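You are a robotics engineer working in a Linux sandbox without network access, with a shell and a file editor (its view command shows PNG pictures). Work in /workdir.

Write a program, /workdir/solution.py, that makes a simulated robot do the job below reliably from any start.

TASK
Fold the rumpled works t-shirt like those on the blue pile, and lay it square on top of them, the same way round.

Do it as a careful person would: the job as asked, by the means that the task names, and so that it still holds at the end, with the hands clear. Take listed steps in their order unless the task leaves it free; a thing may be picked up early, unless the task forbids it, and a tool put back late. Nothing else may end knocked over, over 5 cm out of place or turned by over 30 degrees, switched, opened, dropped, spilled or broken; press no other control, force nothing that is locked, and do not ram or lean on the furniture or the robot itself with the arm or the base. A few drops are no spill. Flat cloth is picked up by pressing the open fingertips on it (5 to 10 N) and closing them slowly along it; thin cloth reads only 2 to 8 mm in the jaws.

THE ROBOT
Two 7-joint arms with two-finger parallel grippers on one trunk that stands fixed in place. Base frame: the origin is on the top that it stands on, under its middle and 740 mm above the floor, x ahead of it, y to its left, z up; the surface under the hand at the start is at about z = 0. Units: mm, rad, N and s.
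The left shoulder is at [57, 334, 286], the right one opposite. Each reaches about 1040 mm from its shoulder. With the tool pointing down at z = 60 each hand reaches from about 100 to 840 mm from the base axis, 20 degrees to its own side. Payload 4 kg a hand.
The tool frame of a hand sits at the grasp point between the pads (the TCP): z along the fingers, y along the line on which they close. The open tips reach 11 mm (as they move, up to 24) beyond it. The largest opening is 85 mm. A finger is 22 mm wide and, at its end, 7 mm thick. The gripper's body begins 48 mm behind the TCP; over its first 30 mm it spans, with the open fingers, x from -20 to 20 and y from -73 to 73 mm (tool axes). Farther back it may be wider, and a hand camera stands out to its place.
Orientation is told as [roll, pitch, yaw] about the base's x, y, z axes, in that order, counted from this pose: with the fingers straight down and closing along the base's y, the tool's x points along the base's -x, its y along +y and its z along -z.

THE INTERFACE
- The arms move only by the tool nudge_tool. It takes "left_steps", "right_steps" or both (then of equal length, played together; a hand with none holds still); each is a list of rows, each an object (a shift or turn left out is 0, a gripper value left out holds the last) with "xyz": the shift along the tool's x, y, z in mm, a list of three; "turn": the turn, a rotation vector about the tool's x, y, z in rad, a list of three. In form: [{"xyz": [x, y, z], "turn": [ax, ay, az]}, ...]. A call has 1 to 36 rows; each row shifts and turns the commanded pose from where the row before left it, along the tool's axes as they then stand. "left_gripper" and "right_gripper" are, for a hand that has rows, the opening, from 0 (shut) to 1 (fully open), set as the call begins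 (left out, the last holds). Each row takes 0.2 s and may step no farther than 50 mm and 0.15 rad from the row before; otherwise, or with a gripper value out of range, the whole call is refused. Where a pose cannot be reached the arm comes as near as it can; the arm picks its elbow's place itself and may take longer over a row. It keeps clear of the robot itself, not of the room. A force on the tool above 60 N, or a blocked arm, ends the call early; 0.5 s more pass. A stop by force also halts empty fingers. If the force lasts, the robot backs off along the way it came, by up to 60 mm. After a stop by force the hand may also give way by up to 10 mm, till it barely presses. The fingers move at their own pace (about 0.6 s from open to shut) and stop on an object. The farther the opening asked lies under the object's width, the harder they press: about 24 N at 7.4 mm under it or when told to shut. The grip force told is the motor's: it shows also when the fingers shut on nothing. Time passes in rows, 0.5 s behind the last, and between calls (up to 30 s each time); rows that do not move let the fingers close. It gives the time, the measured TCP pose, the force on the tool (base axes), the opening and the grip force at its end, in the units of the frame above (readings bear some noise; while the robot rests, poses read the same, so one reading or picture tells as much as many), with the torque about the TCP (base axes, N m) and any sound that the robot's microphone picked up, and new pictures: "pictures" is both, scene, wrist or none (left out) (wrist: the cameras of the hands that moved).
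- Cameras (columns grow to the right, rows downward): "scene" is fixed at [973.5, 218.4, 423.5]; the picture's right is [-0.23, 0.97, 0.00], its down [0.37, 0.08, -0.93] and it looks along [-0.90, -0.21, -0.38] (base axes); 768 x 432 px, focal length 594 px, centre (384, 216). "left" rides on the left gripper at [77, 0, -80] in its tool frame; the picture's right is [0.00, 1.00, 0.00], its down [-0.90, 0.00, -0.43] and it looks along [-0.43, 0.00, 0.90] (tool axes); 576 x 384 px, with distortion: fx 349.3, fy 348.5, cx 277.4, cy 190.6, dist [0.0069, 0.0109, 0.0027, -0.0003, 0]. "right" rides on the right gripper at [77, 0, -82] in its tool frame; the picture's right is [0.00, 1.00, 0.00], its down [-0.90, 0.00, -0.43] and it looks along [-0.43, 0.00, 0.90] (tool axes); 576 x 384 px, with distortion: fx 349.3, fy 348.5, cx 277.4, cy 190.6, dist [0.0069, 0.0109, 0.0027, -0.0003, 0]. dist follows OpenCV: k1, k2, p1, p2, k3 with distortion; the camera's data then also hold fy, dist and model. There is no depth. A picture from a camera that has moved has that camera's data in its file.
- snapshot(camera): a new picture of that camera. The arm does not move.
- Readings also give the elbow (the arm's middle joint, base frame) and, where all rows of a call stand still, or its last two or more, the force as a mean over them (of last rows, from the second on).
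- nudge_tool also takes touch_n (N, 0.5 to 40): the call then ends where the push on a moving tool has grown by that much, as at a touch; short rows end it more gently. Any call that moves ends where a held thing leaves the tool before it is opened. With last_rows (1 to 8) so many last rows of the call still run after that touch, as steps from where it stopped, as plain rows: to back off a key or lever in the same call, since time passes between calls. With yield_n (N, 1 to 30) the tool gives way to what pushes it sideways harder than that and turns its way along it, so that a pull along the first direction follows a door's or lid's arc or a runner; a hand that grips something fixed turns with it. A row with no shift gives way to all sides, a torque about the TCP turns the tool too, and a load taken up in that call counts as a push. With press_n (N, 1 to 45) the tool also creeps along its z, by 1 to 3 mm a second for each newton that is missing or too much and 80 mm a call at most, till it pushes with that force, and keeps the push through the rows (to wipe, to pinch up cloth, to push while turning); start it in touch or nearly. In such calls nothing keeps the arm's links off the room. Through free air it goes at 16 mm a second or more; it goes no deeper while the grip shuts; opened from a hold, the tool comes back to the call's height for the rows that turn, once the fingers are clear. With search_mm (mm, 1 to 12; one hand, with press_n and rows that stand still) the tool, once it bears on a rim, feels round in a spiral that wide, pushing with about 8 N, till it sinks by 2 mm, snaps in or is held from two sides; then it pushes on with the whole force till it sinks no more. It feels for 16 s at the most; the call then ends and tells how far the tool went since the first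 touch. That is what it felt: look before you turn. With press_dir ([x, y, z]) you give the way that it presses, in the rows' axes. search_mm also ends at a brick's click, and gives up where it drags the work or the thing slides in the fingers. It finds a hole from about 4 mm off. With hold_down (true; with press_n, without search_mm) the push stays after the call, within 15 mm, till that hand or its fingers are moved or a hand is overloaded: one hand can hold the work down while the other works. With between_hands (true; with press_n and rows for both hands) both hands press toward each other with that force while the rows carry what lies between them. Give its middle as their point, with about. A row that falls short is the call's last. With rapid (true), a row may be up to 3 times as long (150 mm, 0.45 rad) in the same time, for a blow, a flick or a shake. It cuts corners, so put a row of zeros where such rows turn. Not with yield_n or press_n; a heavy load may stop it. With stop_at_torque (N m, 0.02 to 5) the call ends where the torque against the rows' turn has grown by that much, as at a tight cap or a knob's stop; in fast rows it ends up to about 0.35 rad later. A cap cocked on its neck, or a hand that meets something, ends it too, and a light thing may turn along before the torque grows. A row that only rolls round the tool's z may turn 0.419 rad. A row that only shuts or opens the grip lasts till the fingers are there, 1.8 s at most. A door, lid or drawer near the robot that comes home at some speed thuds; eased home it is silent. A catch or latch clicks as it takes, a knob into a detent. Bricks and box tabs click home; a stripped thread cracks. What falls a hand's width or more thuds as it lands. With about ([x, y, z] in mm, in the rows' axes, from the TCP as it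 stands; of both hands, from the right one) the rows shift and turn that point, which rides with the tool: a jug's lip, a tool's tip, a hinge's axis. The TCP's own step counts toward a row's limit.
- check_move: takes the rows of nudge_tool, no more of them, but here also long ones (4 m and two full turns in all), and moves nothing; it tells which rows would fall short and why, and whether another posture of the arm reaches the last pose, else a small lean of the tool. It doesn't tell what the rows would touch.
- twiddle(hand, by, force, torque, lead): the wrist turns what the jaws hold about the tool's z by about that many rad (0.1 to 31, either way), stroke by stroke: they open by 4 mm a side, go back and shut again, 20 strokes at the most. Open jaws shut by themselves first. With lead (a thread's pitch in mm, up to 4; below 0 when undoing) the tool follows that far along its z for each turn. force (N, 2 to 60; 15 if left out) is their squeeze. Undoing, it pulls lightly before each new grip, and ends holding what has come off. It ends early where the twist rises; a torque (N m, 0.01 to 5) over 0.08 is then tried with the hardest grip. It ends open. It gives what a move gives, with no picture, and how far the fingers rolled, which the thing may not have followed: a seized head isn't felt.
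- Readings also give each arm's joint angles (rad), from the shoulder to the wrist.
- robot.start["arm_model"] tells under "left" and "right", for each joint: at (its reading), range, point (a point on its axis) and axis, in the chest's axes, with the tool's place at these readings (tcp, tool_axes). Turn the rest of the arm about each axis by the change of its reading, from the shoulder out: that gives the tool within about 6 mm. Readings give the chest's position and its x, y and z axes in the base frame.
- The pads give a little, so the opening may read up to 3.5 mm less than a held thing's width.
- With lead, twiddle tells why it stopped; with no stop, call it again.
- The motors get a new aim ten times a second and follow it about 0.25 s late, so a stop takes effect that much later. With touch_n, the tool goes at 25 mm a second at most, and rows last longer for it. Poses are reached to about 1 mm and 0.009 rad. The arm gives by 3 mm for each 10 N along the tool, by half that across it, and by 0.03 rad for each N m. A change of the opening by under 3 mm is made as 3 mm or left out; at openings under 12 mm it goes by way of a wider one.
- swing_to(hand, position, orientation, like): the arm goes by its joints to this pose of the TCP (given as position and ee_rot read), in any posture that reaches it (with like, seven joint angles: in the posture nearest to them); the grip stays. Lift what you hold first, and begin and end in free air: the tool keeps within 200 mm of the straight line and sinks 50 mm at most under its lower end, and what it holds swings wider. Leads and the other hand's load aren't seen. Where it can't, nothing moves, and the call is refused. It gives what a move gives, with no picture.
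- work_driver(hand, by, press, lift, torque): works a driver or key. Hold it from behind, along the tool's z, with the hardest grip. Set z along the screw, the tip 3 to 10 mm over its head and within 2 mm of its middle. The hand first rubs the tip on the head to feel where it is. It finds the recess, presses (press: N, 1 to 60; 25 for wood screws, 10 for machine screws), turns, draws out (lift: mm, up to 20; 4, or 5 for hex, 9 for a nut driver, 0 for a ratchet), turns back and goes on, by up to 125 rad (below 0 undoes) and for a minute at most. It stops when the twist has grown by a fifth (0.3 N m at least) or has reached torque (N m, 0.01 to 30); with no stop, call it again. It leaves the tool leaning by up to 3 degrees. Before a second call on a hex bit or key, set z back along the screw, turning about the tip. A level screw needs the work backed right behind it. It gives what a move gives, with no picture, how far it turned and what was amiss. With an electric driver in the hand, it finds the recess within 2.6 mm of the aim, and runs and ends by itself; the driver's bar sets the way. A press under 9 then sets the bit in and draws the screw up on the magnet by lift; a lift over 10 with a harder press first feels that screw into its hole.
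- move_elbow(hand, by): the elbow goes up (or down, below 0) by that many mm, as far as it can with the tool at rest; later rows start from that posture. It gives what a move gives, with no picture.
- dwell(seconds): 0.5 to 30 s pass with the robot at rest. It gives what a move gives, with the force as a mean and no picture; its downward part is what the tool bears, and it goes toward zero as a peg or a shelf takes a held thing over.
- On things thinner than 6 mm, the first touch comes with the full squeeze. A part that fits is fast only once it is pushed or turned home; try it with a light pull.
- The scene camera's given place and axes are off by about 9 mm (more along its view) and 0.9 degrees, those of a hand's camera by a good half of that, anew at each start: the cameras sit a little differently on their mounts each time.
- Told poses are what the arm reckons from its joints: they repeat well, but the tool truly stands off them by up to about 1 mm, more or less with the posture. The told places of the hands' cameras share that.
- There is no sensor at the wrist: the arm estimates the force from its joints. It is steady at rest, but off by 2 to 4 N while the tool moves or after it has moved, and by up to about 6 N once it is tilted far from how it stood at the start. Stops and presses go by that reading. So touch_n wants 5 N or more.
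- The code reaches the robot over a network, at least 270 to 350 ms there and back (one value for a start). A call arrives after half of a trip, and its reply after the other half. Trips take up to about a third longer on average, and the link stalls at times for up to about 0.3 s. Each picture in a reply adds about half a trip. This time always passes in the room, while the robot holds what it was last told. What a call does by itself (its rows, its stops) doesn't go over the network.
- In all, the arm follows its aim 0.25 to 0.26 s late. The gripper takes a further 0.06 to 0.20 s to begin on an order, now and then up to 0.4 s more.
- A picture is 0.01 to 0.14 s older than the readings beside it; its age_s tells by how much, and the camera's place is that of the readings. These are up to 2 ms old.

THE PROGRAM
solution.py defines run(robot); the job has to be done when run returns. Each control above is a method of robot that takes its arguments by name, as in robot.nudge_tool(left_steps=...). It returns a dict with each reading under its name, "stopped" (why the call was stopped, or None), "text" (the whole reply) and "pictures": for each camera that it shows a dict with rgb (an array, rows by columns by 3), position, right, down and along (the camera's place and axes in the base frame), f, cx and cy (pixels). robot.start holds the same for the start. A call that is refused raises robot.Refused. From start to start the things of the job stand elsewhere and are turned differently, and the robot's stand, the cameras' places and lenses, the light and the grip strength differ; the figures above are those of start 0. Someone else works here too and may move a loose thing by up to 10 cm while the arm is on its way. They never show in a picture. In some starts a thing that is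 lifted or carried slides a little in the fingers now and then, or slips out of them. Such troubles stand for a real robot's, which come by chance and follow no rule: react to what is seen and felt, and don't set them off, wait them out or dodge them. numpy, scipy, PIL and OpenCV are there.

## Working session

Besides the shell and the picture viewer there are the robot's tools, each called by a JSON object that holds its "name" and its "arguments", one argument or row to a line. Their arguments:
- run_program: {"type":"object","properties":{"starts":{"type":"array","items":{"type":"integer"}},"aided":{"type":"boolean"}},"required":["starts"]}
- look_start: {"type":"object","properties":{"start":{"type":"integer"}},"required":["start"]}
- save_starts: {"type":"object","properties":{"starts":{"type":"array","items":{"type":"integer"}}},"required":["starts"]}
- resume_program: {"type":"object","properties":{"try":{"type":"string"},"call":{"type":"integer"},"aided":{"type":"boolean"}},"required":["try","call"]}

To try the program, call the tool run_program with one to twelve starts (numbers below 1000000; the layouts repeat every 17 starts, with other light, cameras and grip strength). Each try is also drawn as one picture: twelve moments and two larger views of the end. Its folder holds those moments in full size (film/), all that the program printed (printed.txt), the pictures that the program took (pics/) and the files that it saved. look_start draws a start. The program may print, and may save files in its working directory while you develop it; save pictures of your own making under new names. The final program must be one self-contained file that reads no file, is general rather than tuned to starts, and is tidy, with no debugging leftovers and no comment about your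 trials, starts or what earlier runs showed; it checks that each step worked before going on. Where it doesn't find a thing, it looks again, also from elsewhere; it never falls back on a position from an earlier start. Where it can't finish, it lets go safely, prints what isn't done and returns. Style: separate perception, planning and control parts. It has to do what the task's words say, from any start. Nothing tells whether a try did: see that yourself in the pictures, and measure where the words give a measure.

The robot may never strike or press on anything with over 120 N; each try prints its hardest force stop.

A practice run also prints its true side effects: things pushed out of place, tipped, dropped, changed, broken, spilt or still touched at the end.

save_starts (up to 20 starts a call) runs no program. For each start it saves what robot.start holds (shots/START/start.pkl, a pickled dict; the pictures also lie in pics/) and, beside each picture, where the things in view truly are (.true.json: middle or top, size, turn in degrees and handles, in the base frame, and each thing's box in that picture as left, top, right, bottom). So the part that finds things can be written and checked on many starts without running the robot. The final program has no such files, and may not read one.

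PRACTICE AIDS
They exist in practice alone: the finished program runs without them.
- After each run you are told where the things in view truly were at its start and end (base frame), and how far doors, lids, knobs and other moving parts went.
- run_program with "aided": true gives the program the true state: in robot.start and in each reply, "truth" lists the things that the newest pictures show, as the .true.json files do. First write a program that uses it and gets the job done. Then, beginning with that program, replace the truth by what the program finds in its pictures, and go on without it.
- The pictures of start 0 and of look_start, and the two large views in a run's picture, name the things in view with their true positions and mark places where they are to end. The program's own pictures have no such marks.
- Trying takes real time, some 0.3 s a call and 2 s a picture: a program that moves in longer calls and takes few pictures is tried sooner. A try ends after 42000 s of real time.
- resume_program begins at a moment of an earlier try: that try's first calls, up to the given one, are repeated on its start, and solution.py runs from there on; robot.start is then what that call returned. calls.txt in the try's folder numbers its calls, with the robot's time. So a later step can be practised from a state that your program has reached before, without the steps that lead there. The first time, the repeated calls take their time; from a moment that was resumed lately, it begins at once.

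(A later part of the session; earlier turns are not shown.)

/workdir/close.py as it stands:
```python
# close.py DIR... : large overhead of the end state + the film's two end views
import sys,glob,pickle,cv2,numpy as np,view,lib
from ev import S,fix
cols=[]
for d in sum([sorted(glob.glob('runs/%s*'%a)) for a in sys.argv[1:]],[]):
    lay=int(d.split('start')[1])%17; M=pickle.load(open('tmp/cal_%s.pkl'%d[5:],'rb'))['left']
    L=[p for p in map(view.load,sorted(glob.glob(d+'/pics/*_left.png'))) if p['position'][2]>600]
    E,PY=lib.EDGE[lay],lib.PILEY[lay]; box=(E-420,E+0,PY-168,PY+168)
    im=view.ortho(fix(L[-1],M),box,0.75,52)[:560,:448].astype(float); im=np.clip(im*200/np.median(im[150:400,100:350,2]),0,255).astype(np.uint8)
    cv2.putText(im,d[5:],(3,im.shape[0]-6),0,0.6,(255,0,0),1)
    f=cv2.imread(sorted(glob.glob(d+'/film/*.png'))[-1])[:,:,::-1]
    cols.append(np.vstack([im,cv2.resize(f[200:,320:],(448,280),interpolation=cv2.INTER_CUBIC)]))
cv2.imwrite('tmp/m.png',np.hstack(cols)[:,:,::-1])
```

```bash
cd /workdir && cat src/d_plan.py
```

```text
# ======================================================================================
# Planning
#
# A pose is (x, y, z, yaw, pitch, twist). Its place is that of the tip: the point beyond the
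# fingers at which held cloth has bent away from them. Pitch leans the fingers along their
# closing line, toward yaw + 90; twist leans them about that line, toward yaw.
# ======================================================================================

TIP = 38.0
FINGERS_DOWN = Rotation.from_matrix(np.diag([-1.0, 1.0, -1.0]))
SHOULDER = {hand: np.array([57.0, 334.0 * SIDE[hand], 286.0]) for hand in HANDS}
UPPER_ARM, FOREARM, WRIST_TO_TIP = 421.0, 314.0, 309.0 + TIP
CAMERA_PLACE, CAMERA_TILT = np.array([77.0, 0.0, -81.0 - TIP]), 25.5

HANDS_APART = 168.0     # room for a camera between two hands
ARMS_APART = 175.0      # room between the middles of their links
BEND = 15.0             # a fold takes up this much cloth
SLEEVE = 125.0          # a sleeve hangs less than this far under the shirt's side
UNROLLS = {"left": 11.0, "right": 33.0}     # a crease that has been hung up comes to lie this much farther out
EMPTY = 0.8             # jaws that read less than this have shut on nothing
ALL_LAYERS = 5.4        # jaws that read more than this have the inner layers of a crease too


def rotation(poses):
    return Rotation.from_euler("ZXY", np.asarray(poses)[..., 3:] * [1, 1, -1], degrees=True) * FINGERS_DOWN


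def tool_centre(poses):
    return np.asarray(poses)[..., :3] - TIP * pointing(poses)


def pose_at(point, z, yaw=180.0):
    return np.array([point[0], point[1], z, yaw, 0.0, 0.0])


def raised(pose, by):
    return pose + np.r_[UP * by, 0, 0, 0]


def camera_pose(place, yaw=180.0, tilt=0.0):
    """The pose that puts the hand's camera at a place, looking down; tilt turns its view toward the fingers."""
    angles = [yaw, 0.0, tilt - CAMERA_TILT]
    return np.r_[place - rotation(np.r_[0, 0, 0, angles]).apply(CAMERA_PLACE), angles]


def viewpoint(middle, height=670.0):
    """A pose from which a shirt shows whole, clear of the fingers, with the wrist clear of the trunk."""
    aim = middle[0] - 105
    x = max(aim, 320.0)
    return camera_pose(np.array([x, middle[1], height]), tilt=np.degrees(np.arctan2(x - aim, height)))


def pointing(poses):
    yaw, pitch, twist = np.radians(np.asarray(poses)[..., 3:]).T
    ahead, aside = np.sin(twist), np.cos(twist) * np.sin(pitch)
    return np.stack([ahead * np.cos(yaw) - aside * np.sin(yaw), ahead * np.sin(yaw) + aside * np.cos(yaw),
                     -np.cos(twist) * np.cos(pitch)], -1)


def strain(hand, poses, leeway=0.0):
    """By how much poses overstretch the arm, fold it too tightly or overbend its wrist."""
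    fingers = pointing(poses)
    wrist = np.asarray(poses)[..., :3] - WRIST_TO_TIP * fingers - SHOULDER[hand]
    span = np.linalg.norm(wrist, axis=-1)
    relief = np.arccos(np.clip((span ** 2 + FOREARM ** 2 - UPPER_ARM ** 2) / (2 * span * FOREARM), -1, 1))
    bend = np.arccos(np.clip((wrist * fingers).sum(-1) / span, -1, 1)) - relief
    return np.maximum(np.abs(span - 498) - 214 - leeway, 0) + 200 * np.maximum(bend - 1.75, 0)


def posture(hand, pose):
    """Joint angles, roughly, that reach a pose with the elbow up and no joint near its end."""
    wrist = pose[:3] - WRIST_TO_TIP * pointing(pose) - SHOULDER[hand]
    span = min(np.linalg.norm(wrist), UPPER_ARM + FOREARM - 1)
    turn = -SIDE[hand] * np.radians(bearing(wrist))
    lift = np.arccos((span ** 2 + UPPER_ARM ** 2 - FOREARM ** 2) / (2 * span * UPPER_ARM))
    lean = np.arctan2(np.hypot(*wrist[:2]), wrist[2]) - lift
    elbow = np.arccos((span ** 2 - UPPER_ARM ** 2 - FOREARM ** 2) / (2 * UPPER_ARM * FOREARM))
    roll = -SIDE[hand] * np.radians(pose[3] - 180) - turn
    return np.clip([turn, lean, 0, elbow, 0, min(np.pi - lean - elbow, 1.9), roll], -3, 3).tolist()


def arm_points(hand, poses):
    """Points along the arm and the hand for each pose, with the elbow up."""
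    wrist = poses[:, :3] - WRIST_TO_TIP * pointing(poses)
    span = np.linalg.norm(wrist - SHOULDER[hand], axis=1)[:, None]
    out = (wrist - SHOULDER[hand]) / span
    up = (UP - out * out[:, 2:]) / np.sqrt(1 - out[:, 2:] ** 2)
    along = np.minimum((span ** 2 + UPPER_ARM ** 2 - FOREARM ** 2) / (2 * span), UPPER_ARM)
    elbow = SHOULDER[hand] + out * along + up * np.sqrt(UPPER_ARM ** 2 - along ** 2)
    joints = [SHOULDER[hand] + 0 * wrist, elbow, wrist, tool_centre(poses)]
    return np.concatenate([np.linspace(a, b, 6, endpoint=False) for a, b in zip(joints, joints[1:])])


def crowding(paths):
    """By how much the arms come too near each other, pose by pose."""
    left, right = (arm_points(hand, paths[hand]) for hand in HANDS)
    return np.maximum(ARMS_APART - np.sqrt(((left[:, None] - right) ** 2).sum(-1).min((0, 1))), 0)


def routes(starts, tips, yaw, pitch):
    """Poses through each hand's tips, in step with the other's, that end at a given yaw and pitch.

    The hands lean smoothly, and no more than the reach of their arms and the room between them need.
    """
    corners = np.array([np.vstack([starts[hand][:3], tips[hand]]) for hand in tips]).swapaxes(0, 1)
    places = np.concatenate([np.linspace(a, b, 2 + int(np.linalg.norm(b - a, axis=1).max() / 50))[1:]
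                             for a, b in zip(corners, corners[1:])])
    legs = np.linalg.norm(np.diff(np.concatenate([corners[:1], places]), axis=0), axis=2).max(1) + 5
    turned = np.minimum(np.cumsum(legs) / min(legs.sum(), 500), 1)
    upright = {hand: np.c_[places[:, i], starts[hand][3] + (yaw[hand] - starts[hand][3]) * turned]
               for i, hand in enumerate(tips)}

    def paths(leans):
        return {hand: np.c_[upright[hand], lean] for hand, lean in zip(tips, leans.reshape(len(tips), -1, 2))}

    def misfit(leans, together):
        tried = paths(leans)
        errors = [crowding(tried) / 5] if together else []
        for hand, poses in tried.items():
            change = np.diff(np.vstack([starts[hand][4:], poses[:, 4:]]), axis=0) * np.sqrt(50 / legs)[:, None]
            errors += [poses[:, 4] / 45, poses[:, 5] / 12, change.ravel() / 5, strain(hand, poses) / 2,
                       (poses[-1:, 4] - pitch[hand]) / 4]
        return np.concatenate(errors)

    guess = []
    for hand, poses in upright.items():
        sideways = ((poses[:, :2] - SHOULDER[hand][:2]) * direction(poses[:, 3] + 90).T).sum(1)
        guess.append(np.c_[np.degrees(np.arctan2(sideways, 400)), np.zeros(len(poses))])
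    leans = np.ravel(guess)
    for together in (False, True)[:len(tips)]:
        leans = least_squares(misfit, leans + 1, args=(together,), ftol=1e-3, max_nfev=60).x
    return paths(leans)


def timed(paths, step, ramp):
    """Paths of equal length, cut into rows of 0.2 s that ease in and out and keep within a row's limits."""
    needs = []
    for path in paths.values():
        turns = rotation(path)
        needs += [np.linalg.norm(np.diff(path[:, :3], axis=0), axis=1) / step,
                  np.linalg.norm(np.diff(tool_centre(path), axis=0), axis=1) / 48.5,
                  (turns[:-1].inv() * turns[1:]).magnitude() / 0.143]
    clock = np.r_[0, np.cumsum(np.max(needs, axis=0) + 1e-6)]
    speeds = np.zeros(0)
    while speeds.sum() < clock[-1]:
        row = np.arange(1, len(speeds) + 2)
        speeds = np.minimum(1, np.minimum(row, row[::-1]) / ramp)
    times = np.cumsum(speeds) / speeds.sum() * clock[-1]
    return {hand: np.array([np.interp(times, clock, column) for column in path.T]).T for hand, path in paths.items()}


def finger_reach(opening):
    """How far the ends of the fingers lie beyond the tool's centre."""
    return float(np.interp(opening, [0, 16, 30, 43, 50, 60, 70, 85], [24, 23.8, 23, 21.5, 20.3, 18.3, 15.8, 11]))


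@dataclass
class Grip:
    """A pinch: the open fingers press on the cloth and rise as they shut, so that they stay at its level."""
    point: np.ndarray
    yaw: float
    opening: float
    level: float
    rises: bool = True
    pitch: float = 0.0
    least: float = EMPTY    # the jaws read more than this when they hold all that they should

    def pose(self, hand):
        for twist in sorted(range(-36, 37, 2), key=abs):
            pose = np.r_[self.point + direction(self.yaw) * np.clip(twist / 2, -6, 6),
                         self.level + 11 * abs(np.sin(np.radians(twist))), self.yaw, self.pitch, twist]
            pose[:3] += (TIP - finger_reach(self.opening)) * pointing(pose)
            if not strain(hand, pose, leeway=10):
                return pose
        raise Unfinished(f"the {hand} hand cannot reach its place on the shirt")

    def above(self, hand, height):
        pose = raised(self.pose(hand), height)
        return routes({hand: pose}, {hand: pose[:3]}, {hand: pose[3]}, {hand: self.pitch})[hand][-1]

    def shut(self, hand):
        pose = self.pose(hand)
        return pose - np.r_[pointing(pose) * (22.3 - finger_reach(self.opening) if self.rises else 1), 0, 0, 0]


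def level_for(plies):
    """The height to send the fingertips to, so that they press on so many plies with 5 to 10 N."""
    return 0.9 * plies - 1.1


def neck_grip(rim, hem):
    return {"right": Grip(rim - 35 * hem.across, 90 + bearing(hem.across), 85, 19, rises=False)}


def hem_grips(hem):
    away = -leftward(hem.across)
    return {hand: Grip(hem.corners[hand] - SIDE[hand] * 17 * hem.across + 14 * away,
                       180 - SIDE[hand] * 90 + bearing(away), 50, level_for(2)) for hand in HANDS}


def hem_along(sheet, pile):
    """Where the hem lies on the half fold: as far from the fold as the hands laid it."""
    return sheet.fold - (SHIRT_LENGTH - folded_size(pile)[0])


def side_grips(sheet, pile):
    """At the left side of the half fold, by the fold and by the sleeve; the outer fingers scoop along the table."""
    near = np.clip(hem_along(sheet, pile) + 97, sheet.collar + 140, sheet.collar + 163)
    along = {"right": min(near, sheet.fold - 26 - HANDS_APART), "left": sheet.fold - 26}
    inner = min(sheet.neck + SHIRT_WIDTH / 2, sheet.left + 5, sheet.edge(1, along["right"]) + 5) - 42
    grips = {}
    for hand, pitch in (("left", 4), ("right", 8)):
        opening = float(np.clip(sheet.edge(1, along[hand]) + 12 - inner, 56, 85))
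        point = sheet.place(along[hand], inner + opening / 2)
        grips[hand] = Grip(point, 180 + sheet.heading, opening, level_for(4), pitch=pitch)
    return grips


def crease_grips(sheet, pile, deeper, least):
    """At the crease of the first side: by the fold, and just far enough from the collar to take the hem too.

    Held any farther from it, the collar would droop and land turned under.
    """
    near = np.clip(hem_along(sheet, pile) + 20 + deeper / 2, sheet.collar + 76, sheet.collar + 104)
    opening = 60 + deeper
    return {hand: Grip(sheet.place(along, sheet.edge(1, along) + 7 - opening / 2), 180 + sheet.heading, opening,
                       level_for(8), least=least)
            for hand, along in (("left", sheet.fold - 32), ("right", near))}


def drape(hang, top, lead, lag, over, back):
    """The way of the tips, as (distance, height), that lays a hanging sheet down and doubles it back.

    The fold comes to lie at distance 0 and the tips end at -top. The free end, `hang` under them,
    comes in from `lead` before its place, trails them by `lag` as it lands, and stays there. The rest
    is laid down at 45 degrees, out to `over` at least, and `back` through (share of the top, height).
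    """
    touch = lag - (hang - top - BEND)
    turn = max(over, touch)
    return np.array([(touch - lead, hang + lead), (turn, hang - turn + touch), (turn - 15, top + 10)]
                    + [(-share * top, height) for share, height in back])


def spread_out(way, onward, anchors, floor=0.0):
    """The tips of each hand along a way of (distance, height), given where each one's line has distance 0."""
    return {hand: np.c_[anchor + np.outer(way[:, 0], onward), floor + way[:, 1]] for hand, anchor in anchors.items()}


def folded_size(pile):
    """Length and width to fold to; the thickness of the cloth at the folds is allowed for."""
    return pile.length + 11, pile.width - 4


@dataclass
class Lay:
    """A sheet's way from the pinch, in stages: up till it hangs free, then down; and how the hands draw out of it."""
    lift: list
    down: list
    away: np.ndarray        # along the table
    rise: float = 0.0       # while they open, so that a lower finger stays off what lies under it


def plan_lay(grips, hoist, tips, yaw, pitch, sweep, rise=0.0):
    """Hoist holds two points for each hand, half way up and right up; tips holds the drape."""
    starts = {hand: grip.shut(hand) for hand, grip in grips.items()}
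    ways = {hand: np.vstack([starts[hand][:3] + 60 * UP, hoist[hand], tips[hand]]) for hand in grips}
    paths = routes(starts, ways, yaw, dict.fromkeys(HANDS, pitch))
    stops = (hoist["left"][0], tips["left"][0], tips["left"][2])
    cuts = [1 + int(np.argmin(np.linalg.norm(paths["left"][:, :3] - stop, axis=1))) for stop in stops]
    stages = [dict(zip(paths, parts)) for parts in zip(*(np.split(path, cuts) for path in paths.values()))]
    return Lay(stages[:2], stages[2:], sweep * unit((tips["left"][-1] - tips["left"][-2])[:2]), rise)


def plan_neck(grip, hem):
    """Carry the bunched neck away from the hem, over the rest of the shirt."""
    away = -leftward(hem.across)
    tips = [at_height(grip.point + away * by, z) for by, z in ((60, 92), (180, 127), (290, 85))]
    path = routes({"right": grip.shut("right")}, {"right": tips}, {"right": grip.yaw}, {"right": 0})
    return Lay([], [path], np.zeros(2))


def plan_half_fold(grips, pile):
    """Hung up by its hem, the shirt is draped beside the pile: face down, and the hem brought back to the shoulders."""
    fold = min(585.0, pile.place(pile.fold, pile.neck)[0] + 14)
    middle = min(-50.0, pile.outline.points[:, 1].min() - 305)
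    span = np.linalg.norm(grips["left"].point - grips["right"].point) - 3
    anchors = {hand: np.array([fold, middle + SIDE[hand] * span / 2]) for hand in HANDS}
    hang = SHIRT_LENGTH - 26
    way = drape(hang, hang - folded_size(pile)[0] - BEND, lead=57, lag=99, over=30, back=((0.6, 127), (1, 5)))
    hoist = spread_out(np.array([(390 - fold, 365), (400 - fold, way[0, 1])]), direction(0), anchors)
    tips = spread_out(way, direction(0), anchors)
    return plan_lay(grips, hoist, tips, yaw={"left": 90, "right": 270}, pitch=0, sweep=8)


def plan_first_side(sheet, grips, pile):
    """Turn the left side over onto the back, in a low arc that leaves the rest lying.

    The near hand turns as it goes, so that the corner of the hem swings over ahead of it.
    """
    dragged = np.mean([grip.opening for grip in grips.values()]) / 2 - 8
    tips = {}
    for hand, grip in grips.items():
        crease = folded_size(pile)[1] / 2 - UNROLLS[hand]
        pinched = sheet.local(grip.point)[1] - sheet.neck
        held = pinched - grip.opening / 2
        travel, flap = pinched - (dragged + 2 * crease - held + 2), held - crease
        way = np.vstack([np.array([(0.06, 0.38), (0.35, 0.85), (0.7, 0.76)]) * (travel, flap), (travel, 18)])
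        tips.update(spread_out(way, -sheet.axes[1], {hand: grip.point}))
    yaw = {"left": grips["left"].yaw, "right": grips["right"].yaw + 42}
    paths = routes({hand: grip.shut(hand) for hand, grip in grips.items()}, tips, yaw, dict.fromkeys(HANDS, -30))
    return Lay([], [paths], -32 * sheet.axes[1])


def plan_last_drape(sheet, grips, pile):
    """Hung up by its crease, the shirt is draped on the pile, face up and with its second side turned under.

    The hands end low and nearly level, so that the crease is laid down flat instead of falling in a loop.
    """
    half = folded_size(pile)[1] / 2
    shift = (pile.collar + pile.fold - sheet.collar - sheet.fold) / 2 - 8
    tips, hoist = {}, {}
    for hand, grip in grips.items():
        along, across = sheet.local(grip.point)
        to_middle = across + 28 - grip.opening / 2 - sheet.neck
        way = drape(to_middle + SHIRT_WIDTH / 2, to_middle + half, lead=SLEEVE, lag=42, over=0,
                    back=((0.5, 85), (0.75, 36), (1, 9)))
        anchor = pile.place(along + shift, (pile.left + pile.right) / 2 + half - 4)
        tips.update(spread_out(way, pile.axes[1], {hand: anchor}, pile.z + 6))
        hoist[hand] = np.array([at_height(grip.point, 0.7 * tips[hand][0, 2]),
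                                at_height(grip.point + 0.25 * (tips[hand][0, :2] - grip.point), tips[hand][0, 2])])
    return plan_lay(grips, hoist, tips, yaw=dict.fromkeys(HANDS, 180 + pile.heading), pitch=-62, sweep=31, rise=9)


def plan_pats(stack, pile):
    """Places for the fingertips all over the laid shirt, line by line, that press it down to its thickness."""
    lines = [[(along, across) for along in np.linspace(-75, 130, 4)[::way]]
             for across, way in ((85, 1), (-10, -1), (-85, 1))]
    return [Grip(stack.middle + pile.place(*offset), 180 + pile.heading, 42, pile.z + FOLDED_THICKNESS + 1)
            for line in lines for offset in line]


def plan_withdrawal(starts, away):
    """Out of the cloth along the table at first, then up."""
    way = np.array([np.r_[share * np.asarray(away), z] for share, z in ((0.5, 4), (1, 15), (1.2, 45), (1.2, 90))])
    return routes(starts, {hand: pose[:3] + way for hand, pose in starts.items()},
                  yaw={hand: pose[3] for hand, pose in starts.items()},
                  pitch={hand: 0.7 * pose[4] for hand, pose in starts.items()})
```

```bash
cd /workdir && cat src/e_control.py src/f_job.py; cat dev.py var.py res.py x6.py
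```

```text
# ======================================================================================
# Control
# ======================================================================================

ROWS_PER_CALL = 36
FULL_OPENING = 85.0


class Arms:
    """Moves the hands along planned poses, and keeps track of what was commanded."""

    def __init__(self, robot):
        self.robot = robot
        self.reply = robot.start
        self.pose = {}
        self.commanded = {}

    def measured(self, hand):
        return (np.array(self.reply[hand + "_position"], float),
                Rotation.from_euler("xyz", self.reply[hand + "_ee_rot"]) * FINGERS_DOWN)

    def swing(self, hand, pose):
        """Take an empty hand to a pose by the arm's joints, into the posture that leaves it the most freedom."""
        self.reply = self.robot.swing_to(hand=hand, position=tool_centre(pose).tolist(), like=posture(hand, pose),
                                         orientation=(rotation(pose) * FINGERS_DOWN.inv()).as_euler("xyz").tolist())
        self.commanded[hand] = tool_centre(pose), rotation(pose)
        self.follow({hand: pose[None]})

    def steps(self, hand, poses):
        place, turn = self.commanded[hand]
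        rows = []
        for pose in poses:
            shift = turn.inv().apply(tool_centre(pose) - place)
            spin = (turn.inv() * rotation(pose)).as_rotvec()
            shift *= min(1, 49.9 / (np.linalg.norm(shift) + 1e-9))
            spin *= min(1, 0.149 / (np.linalg.norm(spin) + 1e-9))
            rows.append({"xyz": shift.tolist(), "turn": spin.tolist()})
            place, turn = place + turn.apply(shift), turn * Rotation.from_rotvec(spin)
        self.commanded[hand] = place, turn
        return rows

    def send(self, rows, opening=None, pictures=False):
        orders = {hand + "_steps": self.steps(hand, poses) for hand, poses in rows.items()}
        for hand, width in (opening or {}).items():
            orders[hand + "_gripper"] = width / FULL_OPENING
        if pictures:
            orders["pictures"] = "wrist"
        self.reply = self.robot.nudge_tool(**orders)

    def play(self, rows, opening=None, pictures=False, keeping=()):
        """Run rows of poses for one hand or both, going on after a row that fell short; True if they arrived.

        It gives up at a stop by force, and as soon as one of the hands in `keeping` has lost its cloth.
        """
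        count = len(next(iter(rows.values())))
        first = mishaps = 0
        while first < count:
            part = {hand: poses[first:first + ROWS_PER_CALL] for hand, poses in rows.items()}
            self.send(part, opening, pictures and first + ROWS_PER_CALL >= count)
            arrived = self.follow(part)
            if not all(map(self.holding, keeping)):
                return False
            if arrived:
                first += ROWS_PER_CALL
                continue
            mishaps += 1
            if mishaps > 5 or "force" in (self.reply["stopped"] or ""):
                return False
            first = min(first + 1 + self.nearest_row(part), count - 1)
        return True

    def offsets(self, hand, poses):
        place, turn = self.measured(hand)
        return np.linalg.norm(tool_centre(poses) - place, axis=1) + 60 * (rotation(poses).inv() * turn).magnitude()

    def nearest_row(self, rows):
        return int(np.argmin(sum(self.offsets(hand, poses) for hand, poses in rows.items())))

    def follow(self, rows, slack=9.0):
        """Note where the last call left the hands; True if that is at the end of its rows."""
        arrived = all(self.offsets(hand, poses)[-1] < slack for hand, poses in rows.items())
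        for hand, poses in rows.items():
            self.pose[hand] = poses[-1 if arrived else self.nearest_row(rows)]
            if not arrived or self.reply["stopped"] or f"{hand} hand out of reach" in self.reply["text"]:
                self.commanded[hand] = self.measured(hand)
        return arrived

    def rows(self, paths, step, ramp, rest=0, starts=None):
        fine = {}
        for hand, path in paths.items():
            nodes = np.vstack([(starts or self.pose)[hand], path])
            fine[hand] = np.vstack([nodes[:1]] + [np.linspace(a, b, 5)[1:] for a, b in zip(nodes, nodes[1:])])
        return {hand: np.vstack([poses] + [poses[-1:]] * rest) for hand, poses in timed(fine, step, ramp).items()}

    def move(self, paths, step=48.0, ramp=1, rest=0, **how):
        """Go through lists of poses, of equal length for both hands, and rest for some rows."""
        return self.play(self.rows(paths, step, ramp, rest), **how)

    def travel(self, targets, **how):
        """Take empty hands to poses, one after the other; one that cannot swing there goes straight and high."""
        for hand, target in targets.items():
            try:
                self.swing(hand, target)
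            except self.robot.Refused:
                via = np.linspace(self.pose[hand], target, 6)[1:]
                via[:-1, 2] = np.maximum(via[:-1, 2], 160)
                self.move({hand: via})
        if not self.move({hand: [target] for hand, target in targets.items()}, rest=1, **how):
            raise Unfinished("an arm was held up on its way")

    def carry(self, paths, **how):
        """Lead held cloth through poses, easing in and out so that it swings little."""
        return self.move(paths, step=45, ramp=3, **how)

    def holding(self, hand, least=EMPTY):
        return least < self.reply[hand + "_grip_width"] < 25

    def press(self, paths, step=48.0, ramp=3, opening=None):
        """Like a move, but against the cloth: the arms give a little, and that is not made up for."""
        rows = self.rows(paths, step, ramp)
        self.send(rows, opening)
        self.follow(rows, slack=np.inf)
        return not self.reply["stopped"]

    def pinch(self, grips):
        """From above the grips: go down, shut, and tell whether every hand has cloth."""
        down = {hand: [grip.pose(hand)] for hand, grip in grips.items()}
        shut = {hand: [grip.shut(hand)] for hand, grip in grips.items()}
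        return (self.press(down, opening={hand: grip.opening for hand, grip in grips.items()})
                and self.press(down, ramp=1, opening=dict.fromkeys(grips, 18))
                and self.press(shut, ramp=1, opening=dict.fromkeys(grips, 0))
                and all(self.holding(hand, grip.least) for hand, grip in grips.items()))

    def try_hold(self, grips):
        """Lift a pinch a little, so that only what is truly held stays in the jaws; let go if that is too little."""
        self.carry({hand: [raised(self.pose[hand], 30)] for hand in grips})
        if all(self.holding(hand, grip.least) for hand, grip in grips.items()):
            return True
        self.carry({hand: [raised(self.pose[hand], -26)] for hand in grips})
        self.release(grips)
        return False

    def pat(self, hand, pats, clear=50.0):
        """Press the open fingertips down at one place after another, and lift them clear in between."""
        self.travel({hand: pats[0].above(hand, 2 * clear)}, opening={hand: pats[0].opening})
        for pat in pats:
            pose = pat.pose(hand)
            if not self.press({hand: [raised(self.pose[hand], clear), raised(pose, clear), pose]}):
                break
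        self.move({hand: [raised(self.pose[hand], 2 * clear)]}, ramp=3)

    def release(self, hands, away=(0.0, 0.0), rise=0.0):
        """Open a little, draw the fingers out of the cloth and go up."""
        opened = {hand: raised(self.pose[hand], rise) for hand in hands}
        rows = self.rows(plan_withdrawal(opened, away), step=40, ramp=3, starts=opened)
        self.play({hand: np.vstack([opened[hand]] * 2 + [rows[hand]]) for hand in hands},
                  opening=dict.fromkeys(hands, 30))

    def let_go(self):
        """Put down what is still held, and leave the hands open and clear of everything."""
        held = [hand for hand in self.pose if self.holding(hand)]
        if held:
            self.carry({hand: [raised(self.pose[hand], min(0, 80 - self.pose[hand][2]))] for hand in held})
            self.release(held)
        if self.pose:
            clear = {hand: [raised(pose, max(0, 200 - pose[2]))] for hand, pose in self.pose.items()}
            self.move(clear, opening=dict.fromkeys(clear, FULL_OPENING))

# ======================================================================================
# The job
# ======================================================================================

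ATTEMPTS = 3
OPEN = dict.fromkeys(HANDS, FULL_OPENING)
SURVEY_Y = {"left": 360.0, "right": -80.0}
SURVEY = ((400, 470, 270, 0), (540, 470, 180, CAMERA_TILT), (400, 470, 90, 0), (340, 685, 180, 0))  # x, z, yaw, tilt
SEARCH = {"left": ((430, 450), (430, 600), (520, 300), (330, 300)),     # places to look at on each hand's side
          "right": ((400, 0), (400, -200), (520, -80), (330, -80))}
ASIDE = ((0, 0), (0, 0), (50, -60), (-30, 60))      # shifts of the camera, look after look


class Job:
    def __init__(self, robot):
        self.arms = Arms(robot)
        self.mount = {}
        self.pile = None
        self.shirt_middle = np.array(SEARCH["right"][0], float)

    def view(self, hand):
        return View(self.arms.reply["pictures"][hand], self.mount[hand])

    def survey(self):
        """Look round with both hands, set their cameras right and find the pile."""
        pictures = {hand: [self.arms.reply["pictures"][hand]] for hand in HANDS}
        for hand in HANDS:
            self.arms.swing(hand, pose_at([400, 330 * SIDE[hand]], 400 - TIP))
        for x, z, yaw, tilt in SURVEY:
            poses = {hand: [camera_pose(np.array([x, SURVEY_Y[hand], z]), yaw, tilt)] for hand in HANDS}
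            self.arms.move(poses, rest=1, opening=OPEN, pictures=True)
            for hand in HANDS:
                pictures[hand].append(self.arms.reply["pictures"][hand])
        self.mount = {hand: calibrate(pictures[hand]) for hand in HANDS}
        outline = find_pile(self.view("left"), PILE_HEIGHT)
        for elsewhere in SEARCH["left"]:
            self.arms.travel({"left": viewpoint(elsewhere if outline is None else outline.middle)}, pictures=True)
            outline = find_pile(self.view("left"), PILE_HEIGHT)
            if outline is not None and outline.whole:
                others = [View(picture, self.mount["left"]) for picture in pictures["left"][1:]]
                z = surface_height(self.view("left"), others, outline)
                self.pile = Panel(find_pile(self.view("left"), z) or outline, z)
                return
        raise Unfinished("the pile of folded shirts was not found")

    def cloth_on_table(self, z):
        outlines = find_outlines(self.view("right"), z, without=self.pile.footprint(12))
        return outlines[0] if outlines else None

    def seek(self, z, make_out):
        """Look at the shirt, also from elsewhere, till it can be made out; the pile is measured anew meanwhile."""
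        trouble = Unfinished("the shirt was not found")
        for aside, elsewhere in zip(ASIDE, SEARCH["right"][1:] + SEARCH["right"][:1]):
            above = {"left": viewpoint(self.pile.outline.middle), "right": viewpoint(self.shirt_middle + aside)}
            self.arms.travel(above, opening=OPEN, pictures=True)
            pile = find_pile(self.view("left"), self.pile.z)
            if pile is not None and pile.whole:
                self.pile = Panel(pile, self.pile.z)
            outline = self.cloth_on_table(z)
            if outline is None:
                self.shirt_middle = np.array(elsewhere, float)
                continue
            self.shirt_middle = (outline.points.min(0) + outline.points.max(0)) / 2
            if outline.whole or aside == ASIDE[-1]:
                try:
                    return make_out(outline)
                except Unfinished as failure:
                    trouble = failure
        raise trouble

    def seek_sheet(self):
        return self.seek(SHEET_HEIGHT, lambda outline: find_sheet(outline, self.pile))

    def take(self, grips, outline, z, height=100):
        """Pinch the cloth; False, with the hands open, if it has been moved or a hand came up empty."""
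        above = {hand: grips[hand].above(hand, height) for hand in reversed(HANDS) if hand in grips}
        self.arms.travel(above, opening=dict.fromkeys(grips, FULL_OPENING), pictures=True)
        if not all(still_there(self.view(hand), outline, grip.point, z) for hand, grip in grips.items()):
            return False
        if self.arms.pinch(grips):
            return True
        self.arms.release(grips)
        return False

    def lay(self, lay):
        """Hang the pinched sheet up and lay it down; False if a hand lost it on the way up and it was put back."""
        hands = list(lay.down[0])
        back = {hand: raised(self.arms.pose[hand], 15)[None] for hand in hands}
        for stage in lay.lift:
            held = self.arms.carry(stage, rest=3 if stage is lay.lift[-1] else 0, keeping=hands)
            done = 1 + self.arms.nearest_row(stage)
            back = {hand: np.vstack([stage[hand][:done][::-1], back[hand]]) for hand in hands}
            if not held:
                self.arms.carry(back)
                self.arms.release(hands)
                return False
        for stage in lay.down:
            if not self.arms.carry(stage):
                raise Unfinished("an arm was held up while it laid the shirt down")
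        self.arms.release(hands, lay.away, lay.rise)
        return True

    def fold_in_half(self):
        """Free the hem, hang the shirt up by it and drape it; gives the half fold as it then lies."""
        for _ in range(2 * ATTEMPTS):
            outline, hem = self.seek(HEM_HEIGHT, lambda seen: (seen, find_hem(seen)))
            bunch = self.cloth_on_table(BUNCH_HEIGHT) or outline
            rim = find_neck(bunch, hem)
            if rim is not None:
                grips = neck_grip(rim, hem)
                lay = plan_neck(grips["right"], hem)
                if self.take(grips, bunch, BUNCH_HEIGHT, height=160):
                    self.lay(lay)
                continue
            grips = hem_grips(hem)
            lay = plan_half_fold(grips, self.pile)
            if self.take(grips, outline, HEM_HEIGHT) and self.lay(lay):
                self.shirt_middle = np.mean([path[-1, :2] for path in lay.down[-1].values()], axis=0) + [100, 0]
                try:
                    return self.seek_sheet()
                except Unfinished as trouble:
                    print(f"Hanging the shirt up anew: {trouble}.")
        raise Unfinished("the shirt could not be folded in half")

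    def fold_first_side(self, sheet):
        """Turn the left side over; gives the sheet as it then lies."""
        for _ in range(ATTEMPTS):
            if not side_is_open(sheet):
                break
            grips = side_grips(sheet, self.pile)
            lay = plan_first_side(sheet, grips, self.pile)
            if self.take(grips, sheet.outline, sheet.z):
                self.lay(lay)
            sheet = self.seek_sheet()
            if side_is_turned(sheet, self.pile):
                return sheet
        raise Unfinished("the first side could not be turned over straight")

    def lay_on_pile(self, sheet):
        """Pinch the crease, deeper if its inner layers were missed, and drape the shirt on the pile."""
        for deeper, least in ((0, ALL_LAYERS), (10, ALL_LAYERS), (20, EMPTY), (20, EMPTY)):
            grips = crease_grips(sheet, self.pile, deeper, least)
            lay = plan_last_drape(sheet, grips, self.pile)
            if self.take(grips, sheet.outline, sheet.z) and self.arms.try_hold(grips) and self.lay(lay):
                return
            sheet = self.seek_sheet()
        raise Unfinished("the shirt could not be lifted onto the pile")

    def seek_stack(self):
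        """See that the shirt has left the table; gives the outline of the pile with the shirt on top."""
        for aside in ASIDE[1:]:
            above = {"right": viewpoint(self.shirt_middle), "left": viewpoint(self.pile.outline.middle + aside)}
            self.arms.travel(above, opening=OPEN, pictures=True)
            if self.cloth_on_table(SHEET_HEIGHT) is not None:
                raise Unfinished("the shirt lies beside the pile")
            stack = find_stack(self.view("left"), self.pile)
            if stack is not None:
                return stack
        raise Unfinished("the shirt was laid on the pile, but could not be seen whole there")

    def smooth(self):
        self.arms.pat("left", plan_pats(self.seek_stack(), self.pile))

    def inspect(self):
        flaws = find_flaws(self.seek_stack(), self.pile)
        if flaws:
            raise Unfinished("the shirt lies on the pile, but " + ", and ".join(flaws))

    def do(self):
        self.survey()
        self.lay_on_pile(self.fold_first_side(self.fold_in_half()))
        self.smooth()
        self.inspect()


def run(robot):
    job = Job(robot)
    try:
        job.do()
        print("Done: the shirt lies folded on the pile.")
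    except (Unfinished, robot.Refused) as trouble:
        print(f"Not done: the shirt is not neatly folded on the pile; {trouble}.")
        job.arms.let_go()

# ---------------- development only ----------------
import sys, time, contextlib, traceback, pickle
sys.path.insert(0,'/workdir')
import lib
np.set_printoptions(suppress=True, precision=1, linewidth=200)
TUNE=dict(lag_h=99,slack_h=3,near_1=163,deep_1=42,unrolls_right=33,unrolls_left=11,yaw_1=42,pitch_1=30,sweep_1=32,near_2=30,far_2=32,open_2=56,lag_2=42,way_2=((0.5,85),(0.75,36),(1,6)),pitch_2=62,back_2=8,right_2=4,clear=175)
import os,re
try: START=int(re.search(r'start(\d+)',os.getcwd()).group(1))
except Exception: START=-1
try: RUN=int(re.search(r'runs/(\d+)',os.getcwd()).group(1))
except Exception: RUN=-1

def _truth(reply):
    t=reply.get('truth'); t=t.get('things',t) if isinstance(t,dict) else t
    for u in t or []:
        if u['name']=='works t-shirt': return u
class Spy:
    def __init__(s,robot): s.r=robot; s.start=robot.start; s.Refused=robot.Refused; s.n=0
    def log(s,name,l,kw):
        s.n+=1; rows=len(kw.get('left_steps') or kw.get('right_steps') or [])
        who=[f.name for f in traceback.extract_stack()[:-2] if f.name in vars(Job) or f.name in vars(Arms)]
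        print('%d %s[%d] t=%.1f %s'%(s.n,'.'.join(who[1:-1]),rows,l['t'],time.strftime('%H:%M:%S')),l['stopped'] or '',*['| %s %s F%d w%.1f'%(h[0],np.round(l[h+'_position']).astype(int).tolist(),l[h+'_wrist_force'][2],l[h+'_grip_width']) for h in HANDS])
        for k in l:
            if not (k.startswith('left_') or k.startswith('right_') or 'joints allow' in k or k in ('t','text','stopped','truth','pictures','chest position','chest axes','arm_model','stops so far')): print('    !!',k,l[k])
        u=_truth(l)
        if u and kw.get('pictures'): print('      cloth',np.array(u['own_corners']).astype(int).tolist(),'neck',u['neck'],'top',u['top_z'],'c',u['centre'],'size',u.get('size'))
        return l
    def nudge_tool(s,**kw): return s.log('nudge',s.r.nudge_tool(**kw),kw)
    def swing_to(s,**kw):
        try: return s.log('swing',s.r.swing_to(**kw),kw)
        except s.Refused as e: print('    !! swing refused',kw['hand'],np.round(kw['position']),e); raise
    def __getattr__(s,k): return getattr(s.r,k)
_Panel=Panel.__init__
def _panel(s,o,z):
    _Panel(s,o,z); lg=None if o.logo is None else s.local(o.logo)
    print('      panel z%.0f deg %.1f collar %.0f fold %.0f len %.0f left %.0f right %.0f w %.0f neck %.0f logo'%(z,s.heading,s.collar,s.fold,s.length,s.left,s.right,s.width,s.neck),lg,'full %.2f'%o.fullness,o.whole)
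Panel.__init__=_panel
_still=still_there
def still_there(*a):
    r=_still(*a)
    if not r: print('      NOT STILL THERE',a[2])
    return r or TRUST
TRUST=False
_fol=Arms.follow
def _follow(s,rows,**k):
    for h,poses in rows.items():
        p,R=s.measured(h); e=p-tool_centre(poses[-1]); a=np.degrees((rotation(poses[-1]).inv()*R).magnitude())
        if (np.linalg.norm(e)>4 or a>1.2) and not k: print('      OFF',h,e,'%.1f deg'%a,poses[-1])
    return _fol(s,rows,**k)
Arms.follow=_follow
_run=run
def run(robot):
    with open('log.txt','w',buffering=1) as f, contextlib.redirect_stdout(f):
        try:
            u=_truth(robot.start)
            if u:
                k=START%17; TUNE.update(VARIANTS.get(k,{})); print('layout',k,VARIANTS.get(k),os.getcwd())
            _run(Spy(robot))
        except Exception: traceback.print_exc(file=f)
    L=open('log.txt').read().splitlines(); print(*[l[:160] for l in L if 'OFF' in l or '!!' in l or 'Not done' in l or 'Error' in l][:2],L[-1][:150],sep='\n')

VARIANTS={}
_insp0=Job.inspect
def _insp(s):
    try: _insp0(s)
    finally:
        m=s.pile.outline.middle
        s.arms.travel({'right':camera_pose(np.array([m[0],m[1]-480,230.]),90,60)},opening={'right':85},pictures=True)
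Job.inspect=_insp

# resume harness: rebuild the job's state from an earlier try's pictures
import glob, view as _v
def _pose_of(arms,hand):
    p,R=arms.measured(hand); a=(R*FINGERS_DOWN.inv()).as_euler('ZXY',degrees=True)*[1,1,-1]; a[0]%=360
    q=np.r_[0,0,0,a]; q[:3]=p+TIP*pointing(q); return q
def restore(s,base):
    d='/workdir/runs/%s_start%d'%(base,START); f='/workdir/tmp/state_%s_%d.pkl'%(base,START)
    if not os.path.exists(f):
        P={h:[_v.load(g) for g in sorted(glob.glob(d+'/pics/*_%s.png'%h))[:7]] for h in HANDS}
        m={h:calibrate(P[h][:5]) for h in HANDS}; V=View(P['left'][5],m['left']); o=find_pile(V,30.)
        z=surface_height(V,[View(p,m['left']) for p in P['left'][1:5]],o); pickle.dump((m,z,P['left'][6]),open(f,'wb'))
    s.mount,z,pic=pickle.load(open(f,'rb')); s.pile=Panel(find_pile(View(pic,s.mount['left']),z),z)
    for h in HANDS: s.arms.pose[h]=_pose_of(s.arms,h); s.arms.commanded[h]=s.arms.measured(h)
    u=_truth(s.arms.reply); s.shirt_middle=np.array(u['centre'][:2]) if u else np.array([420,-60.])

VARIANTS={}
MARGIN,OPENING=7,60
def _do(s):
    restore(s,'043'); sheet=s.seek_sheet()
    near=np.clip(hem_along(sheet,s.pile)+20,sheet.collar+76,sheet.collar+104)
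    grips={h:Grip(sheet.place(a,sheet.edge(1,a)+MARGIN-OPENING/2),180+sheet.heading,OPENING,level_for(8)) for h,a in (('left',sheet.fold-32),('right',near))}
    s.take(grips,sheet.outline,sheet.z)
    for up in (30,340):
        s.arms.carry({h:[raised(s.arms.pose[h],up)] for h in HANDS})
        r=s.arms.robot.snapshot(camera='scene'); u=_truth(r); print('     ',u and u['own_corners'])
Job.do=_do
```

```bash
cd /workdir && python3 close.py 046_start213 046_start210 046_start214 046_start215 && cp tmp/m.png tmp/c.png && cat runs/046_start213/log.txt | tail -50 | cut -c1-220
```

```text
41 fold_first_side.take.pinch.press[1] t=138.5 01:19:00  | l [560, 172, 29] F7 w4.0 | r [383, 173, 27] F5 w4.0
42 fold_first_side.lay.carry.move.play[10] t=141.7 01:21:15  | l [566, 1, 52] F0 w4.0 | r [390, -49, 51] F-2 w4.0
43 fold_first_side.lay.release.play[7] t=144.6 01:22:45  | l [564, -33, 144] F-2 w30.1 | r [389, -84, 142] F-2 w30.1
44 fold_first_side.seek_sheet.seek.travel[0] t=150.2 01:22:53  | l [278, 524, 566] F-2 w30.1 | r [389, -84, 143] F-2 w30.1
45 fold_first_side.seek_sheet.seek.travel[0] t=155.1 01:22:59  | l [278, 524, 566] F-2 w30.1 | r [283, -72, 565] F0 w30.1
46 fold_first_side.seek_sheet.seek.travel.move.play[2] t=157.0 01:23:02  | l [279, 524, 566] F-2 w85.1 | r [282, -72, 564] F0 w85.1
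      cloth [[303, -78, 37], [302, -276, 14], [412, -281, 1], [381, -8, 35]] neck [235.0, -47.0, 2.0] top 53.0 c [434.0, -82.0, 12.0] size None
      panel z30 deg 0.8 collar 206 fold 562 len 356 left 657 right 379 w 278 neck 514 logo [444.6 518.8] full 0.94 True
      panel z10 deg 1.1 collar 226 fold 592 len 366 left 70 right -281 w 350 neck -51 logo None full 0.84 True
47 lay_on_pile.take.travel[0] t=162.2 01:23:10  | l [279, 524, 566] F-2 w85.1 | r [312, 47, 124] F0 w85.1
48 lay_on_pile.take.travel[0] t=167.3 01:23:18  | l [559, 55, 124] F0 w85.1 | r [312, 48, 124] F0 w85.1
49 lay_on_pile.take.travel.move.play[2] t=168.7 01:23:21  | l [559, 55, 125] F0 w85.1 | r [312, 48, 124] F0 w85.1
      cloth [[303, -78, 37], [302, -276, 14], [412, -281, 1], [381, -8, 35]] neck [235.0, -47.0, 2.0] top 53.0 c [434.0, -82.0, 12.0] size None
50 lay_on_pile.take.pinch.press[5] t=171.0 01:23:50  | l [559, 54, 28] F4 w61.1 | r [312, 48, 26] F3 w60.5
51 lay_on_pile.take.pinch.press[1] t=173.1 01:25:53  | l [561, 52, 33] F12 w20.3 | r [313, 48, 31] F13 w19.2
52 lay_on_pile.take.pinch.press[1] t=174.8 01:27:39  | l [561, 55, 34] F9 w8.3 | r [313, 49, 31] F6 w8.3
53 lay_on_pile.try_hold.carry.move.play[3] t=176.3 01:28:54  | l [559, 54, 58] F-2 w7.7 | r [312, 47, 58] F0 w8.0
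54 lay_on_pile.lay.carry.move.play[10] t=179.2 01:31:13  | l [557, 59, 389] F-1 w7.2 | r [312, 39, 385] F-2 w8.0
55 lay_on_pile.lay.carry.move.play[17] t=183.4 01:34:32  | l [509, 478, 536] F-2 w7.2 | r [279, 446, 518] F-5 w7.7
56 lay_on_pile.lay.carry.move.play[9] t=186.3 01:36:50  | l [516, 628, 311] F0 w7.2 | r [274, 604, 288] F-6 w7.7
57 lay_on_pile.lay.carry.move.play[10] t=189.4 01:39:37  | l [522, 395, 66] F0 w7.2 | r [275, 394, 65] F-5 w7.7
58 lay_on_pile.lay.release.play[7] t=191.7 01:41:09  | l [522, 364, 173] F-2 w30.4 | r [275, 362, 171] F-4 w29.6
59 smooth.seek_stack.travel[0] t=197.6 01:41:23  | l [522, 364, 172] F-3 w30.4 | r [283, -123, 565] F0 w29.6
60 smooth.seek_stack.travel[0] t=202.9 01:41:32  | l [279, 525, 566] F1 w30.4 | r [283, -122, 565] F0 w29.6
61 smooth.seek_stack.travel.move.play[2] t=204.9 01:41:36  | l [279, 524, 566] F1 w85.1 | r [283, -122, 565] F0 w85.1
      cloth [[257, 505, 41], [238, 575, 41], [336, 481, 40], [374, 524, 45]] neck [203.0, 512.0, 41.0] top 77.0 c [390.0, 519.0, 52.0] size None
62 smooth.pat.travel[0] t=209.3 01:41:43  | l [300, 608, 172] F0 w85.1 | r [283, -122, 565] F0 w85.1
63 smooth.pat.travel.move.play[2] t=211.0 01:41:47  | l [300, 608, 173] F0 w42.4 | r [283, -122, 565] F0 w85.1
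64 smooth.pat.press[7] t=213.3 01:42:08  | l [301, 608, 73] F1 w42.9 | r [283, -122, 565] F0 w85.1
65 smooth.pat.press[6] t=215.3 01:43:24  | l [369, 610, 73] F1 w42.4 | r [283, -122, 565] F0 w85.1
66 smooth.pat.press[6] t=217.4 01:44:28  | l [437, 611, 73] F-1 w42.9 | r [283, -122, 565] F0 w85.1
67 smooth.pat.press[6] t=219.7 01:45:46  | l [506, 611, 73] F2 w42.9 | r [283, -122, 565] F0 w85.1
68 smooth.pat.press[7] t=222.0 01:46:48  | l [507, 517, 73] F0 w42.9 | r [283, -122, 565] F0 w85.1
69 smooth.pat.press[6] t=224.1 01:47:58  | l [438, 516, 73] F2 w42.9 | r [283, -122, 565] F0 w85.1
70 smooth.pat.press[6] t=226.2 01:49:07  | l [370, 515, 74] F4 w42.9 | r [283, -122, 565] F0 w85.1
71 smooth.pat.press[6] t=228.3 01:50:20  | l [301, 513, 73] F0 w42.9 | r [283, -122, 565] F0 w85.1
72 smooth.pat.press[6] t=230.4 01:51:28  | l [303, 438, 73] F1 w42.9 | r [283, -122, 565] F0 w85.1
73 smooth.pat.press[6] t=232.4 01:52:39  | l [372, 440, 74] F2 w42.9 | r [283, -122, 565] F0 w85.1
74 smooth.pat.press[6] t=234.5 01:54:05  | l [440, 440, 74] F1 w42.4 | r [283, -122, 565] F0 w85.1
75 smooth.pat.press[6] t=236.6 01:55:12  | l [508, 442, 73] F4 w42.4 | r [283, -122, 565] F0 w85.1
76 smooth.pat.move.play[5] t=238.5 01:55:47  | l [508, 442, 173] F0 w42.4 | r [283, -122, 564] F0 w85.1
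77 inspect.seek_stack.travel[0] t=239.7 01:55:48  | l [507, 441, 172] F-1 w42.4 | r [283, -122, 564] F0 w85.1
78 inspect.seek_stack.travel[0] t=243.2 01:55:52  | l [279, 524, 566] F-1 w42.4 | r [283, -122, 564] F0 w85.1
79 inspect.seek_stack.travel.move.play[2] t=245.3 01:55:56  | l [279, 524, 566] F-2 w84.8 | r [283, -122, 564] F0 w85.1
      cloth [[257, 505, 41], [237, 575, 41], [336, 481, 40], [373, 525, 44]] neck [203.0, 512.0, 41.0] top 76.0 c [391.0, 519.0, 50.0] size None
80 travel[0] t=250.5 01:56:03  | l [279, 524, 566] F-2 w84.8 | r [384, 154, 206] F-3 w84.8
81 travel.move.play[2] t=251.8 01:56:06  | l [279, 524, 566] F-2 w84.8 | r [384, 154, 207] F-3 w84.8
      cloth [[257, 505, 41], [237, 575, 41], [336, 481, 40], [373, 525, 44]] neck [203.0, 512.0, 41.0] top 76.0 c [391.0, 519.0, 50.0] size None
Not done: the shirt is not neatly folded on the pile; the shirt lies on the pile, but cloth sticks out of its right edge.
82 move.play[1] t=253.1 01:56:07  | l [279, 524, 566] F-2 w84.8 | r [383, 154, 232] F-2 w84.8
```

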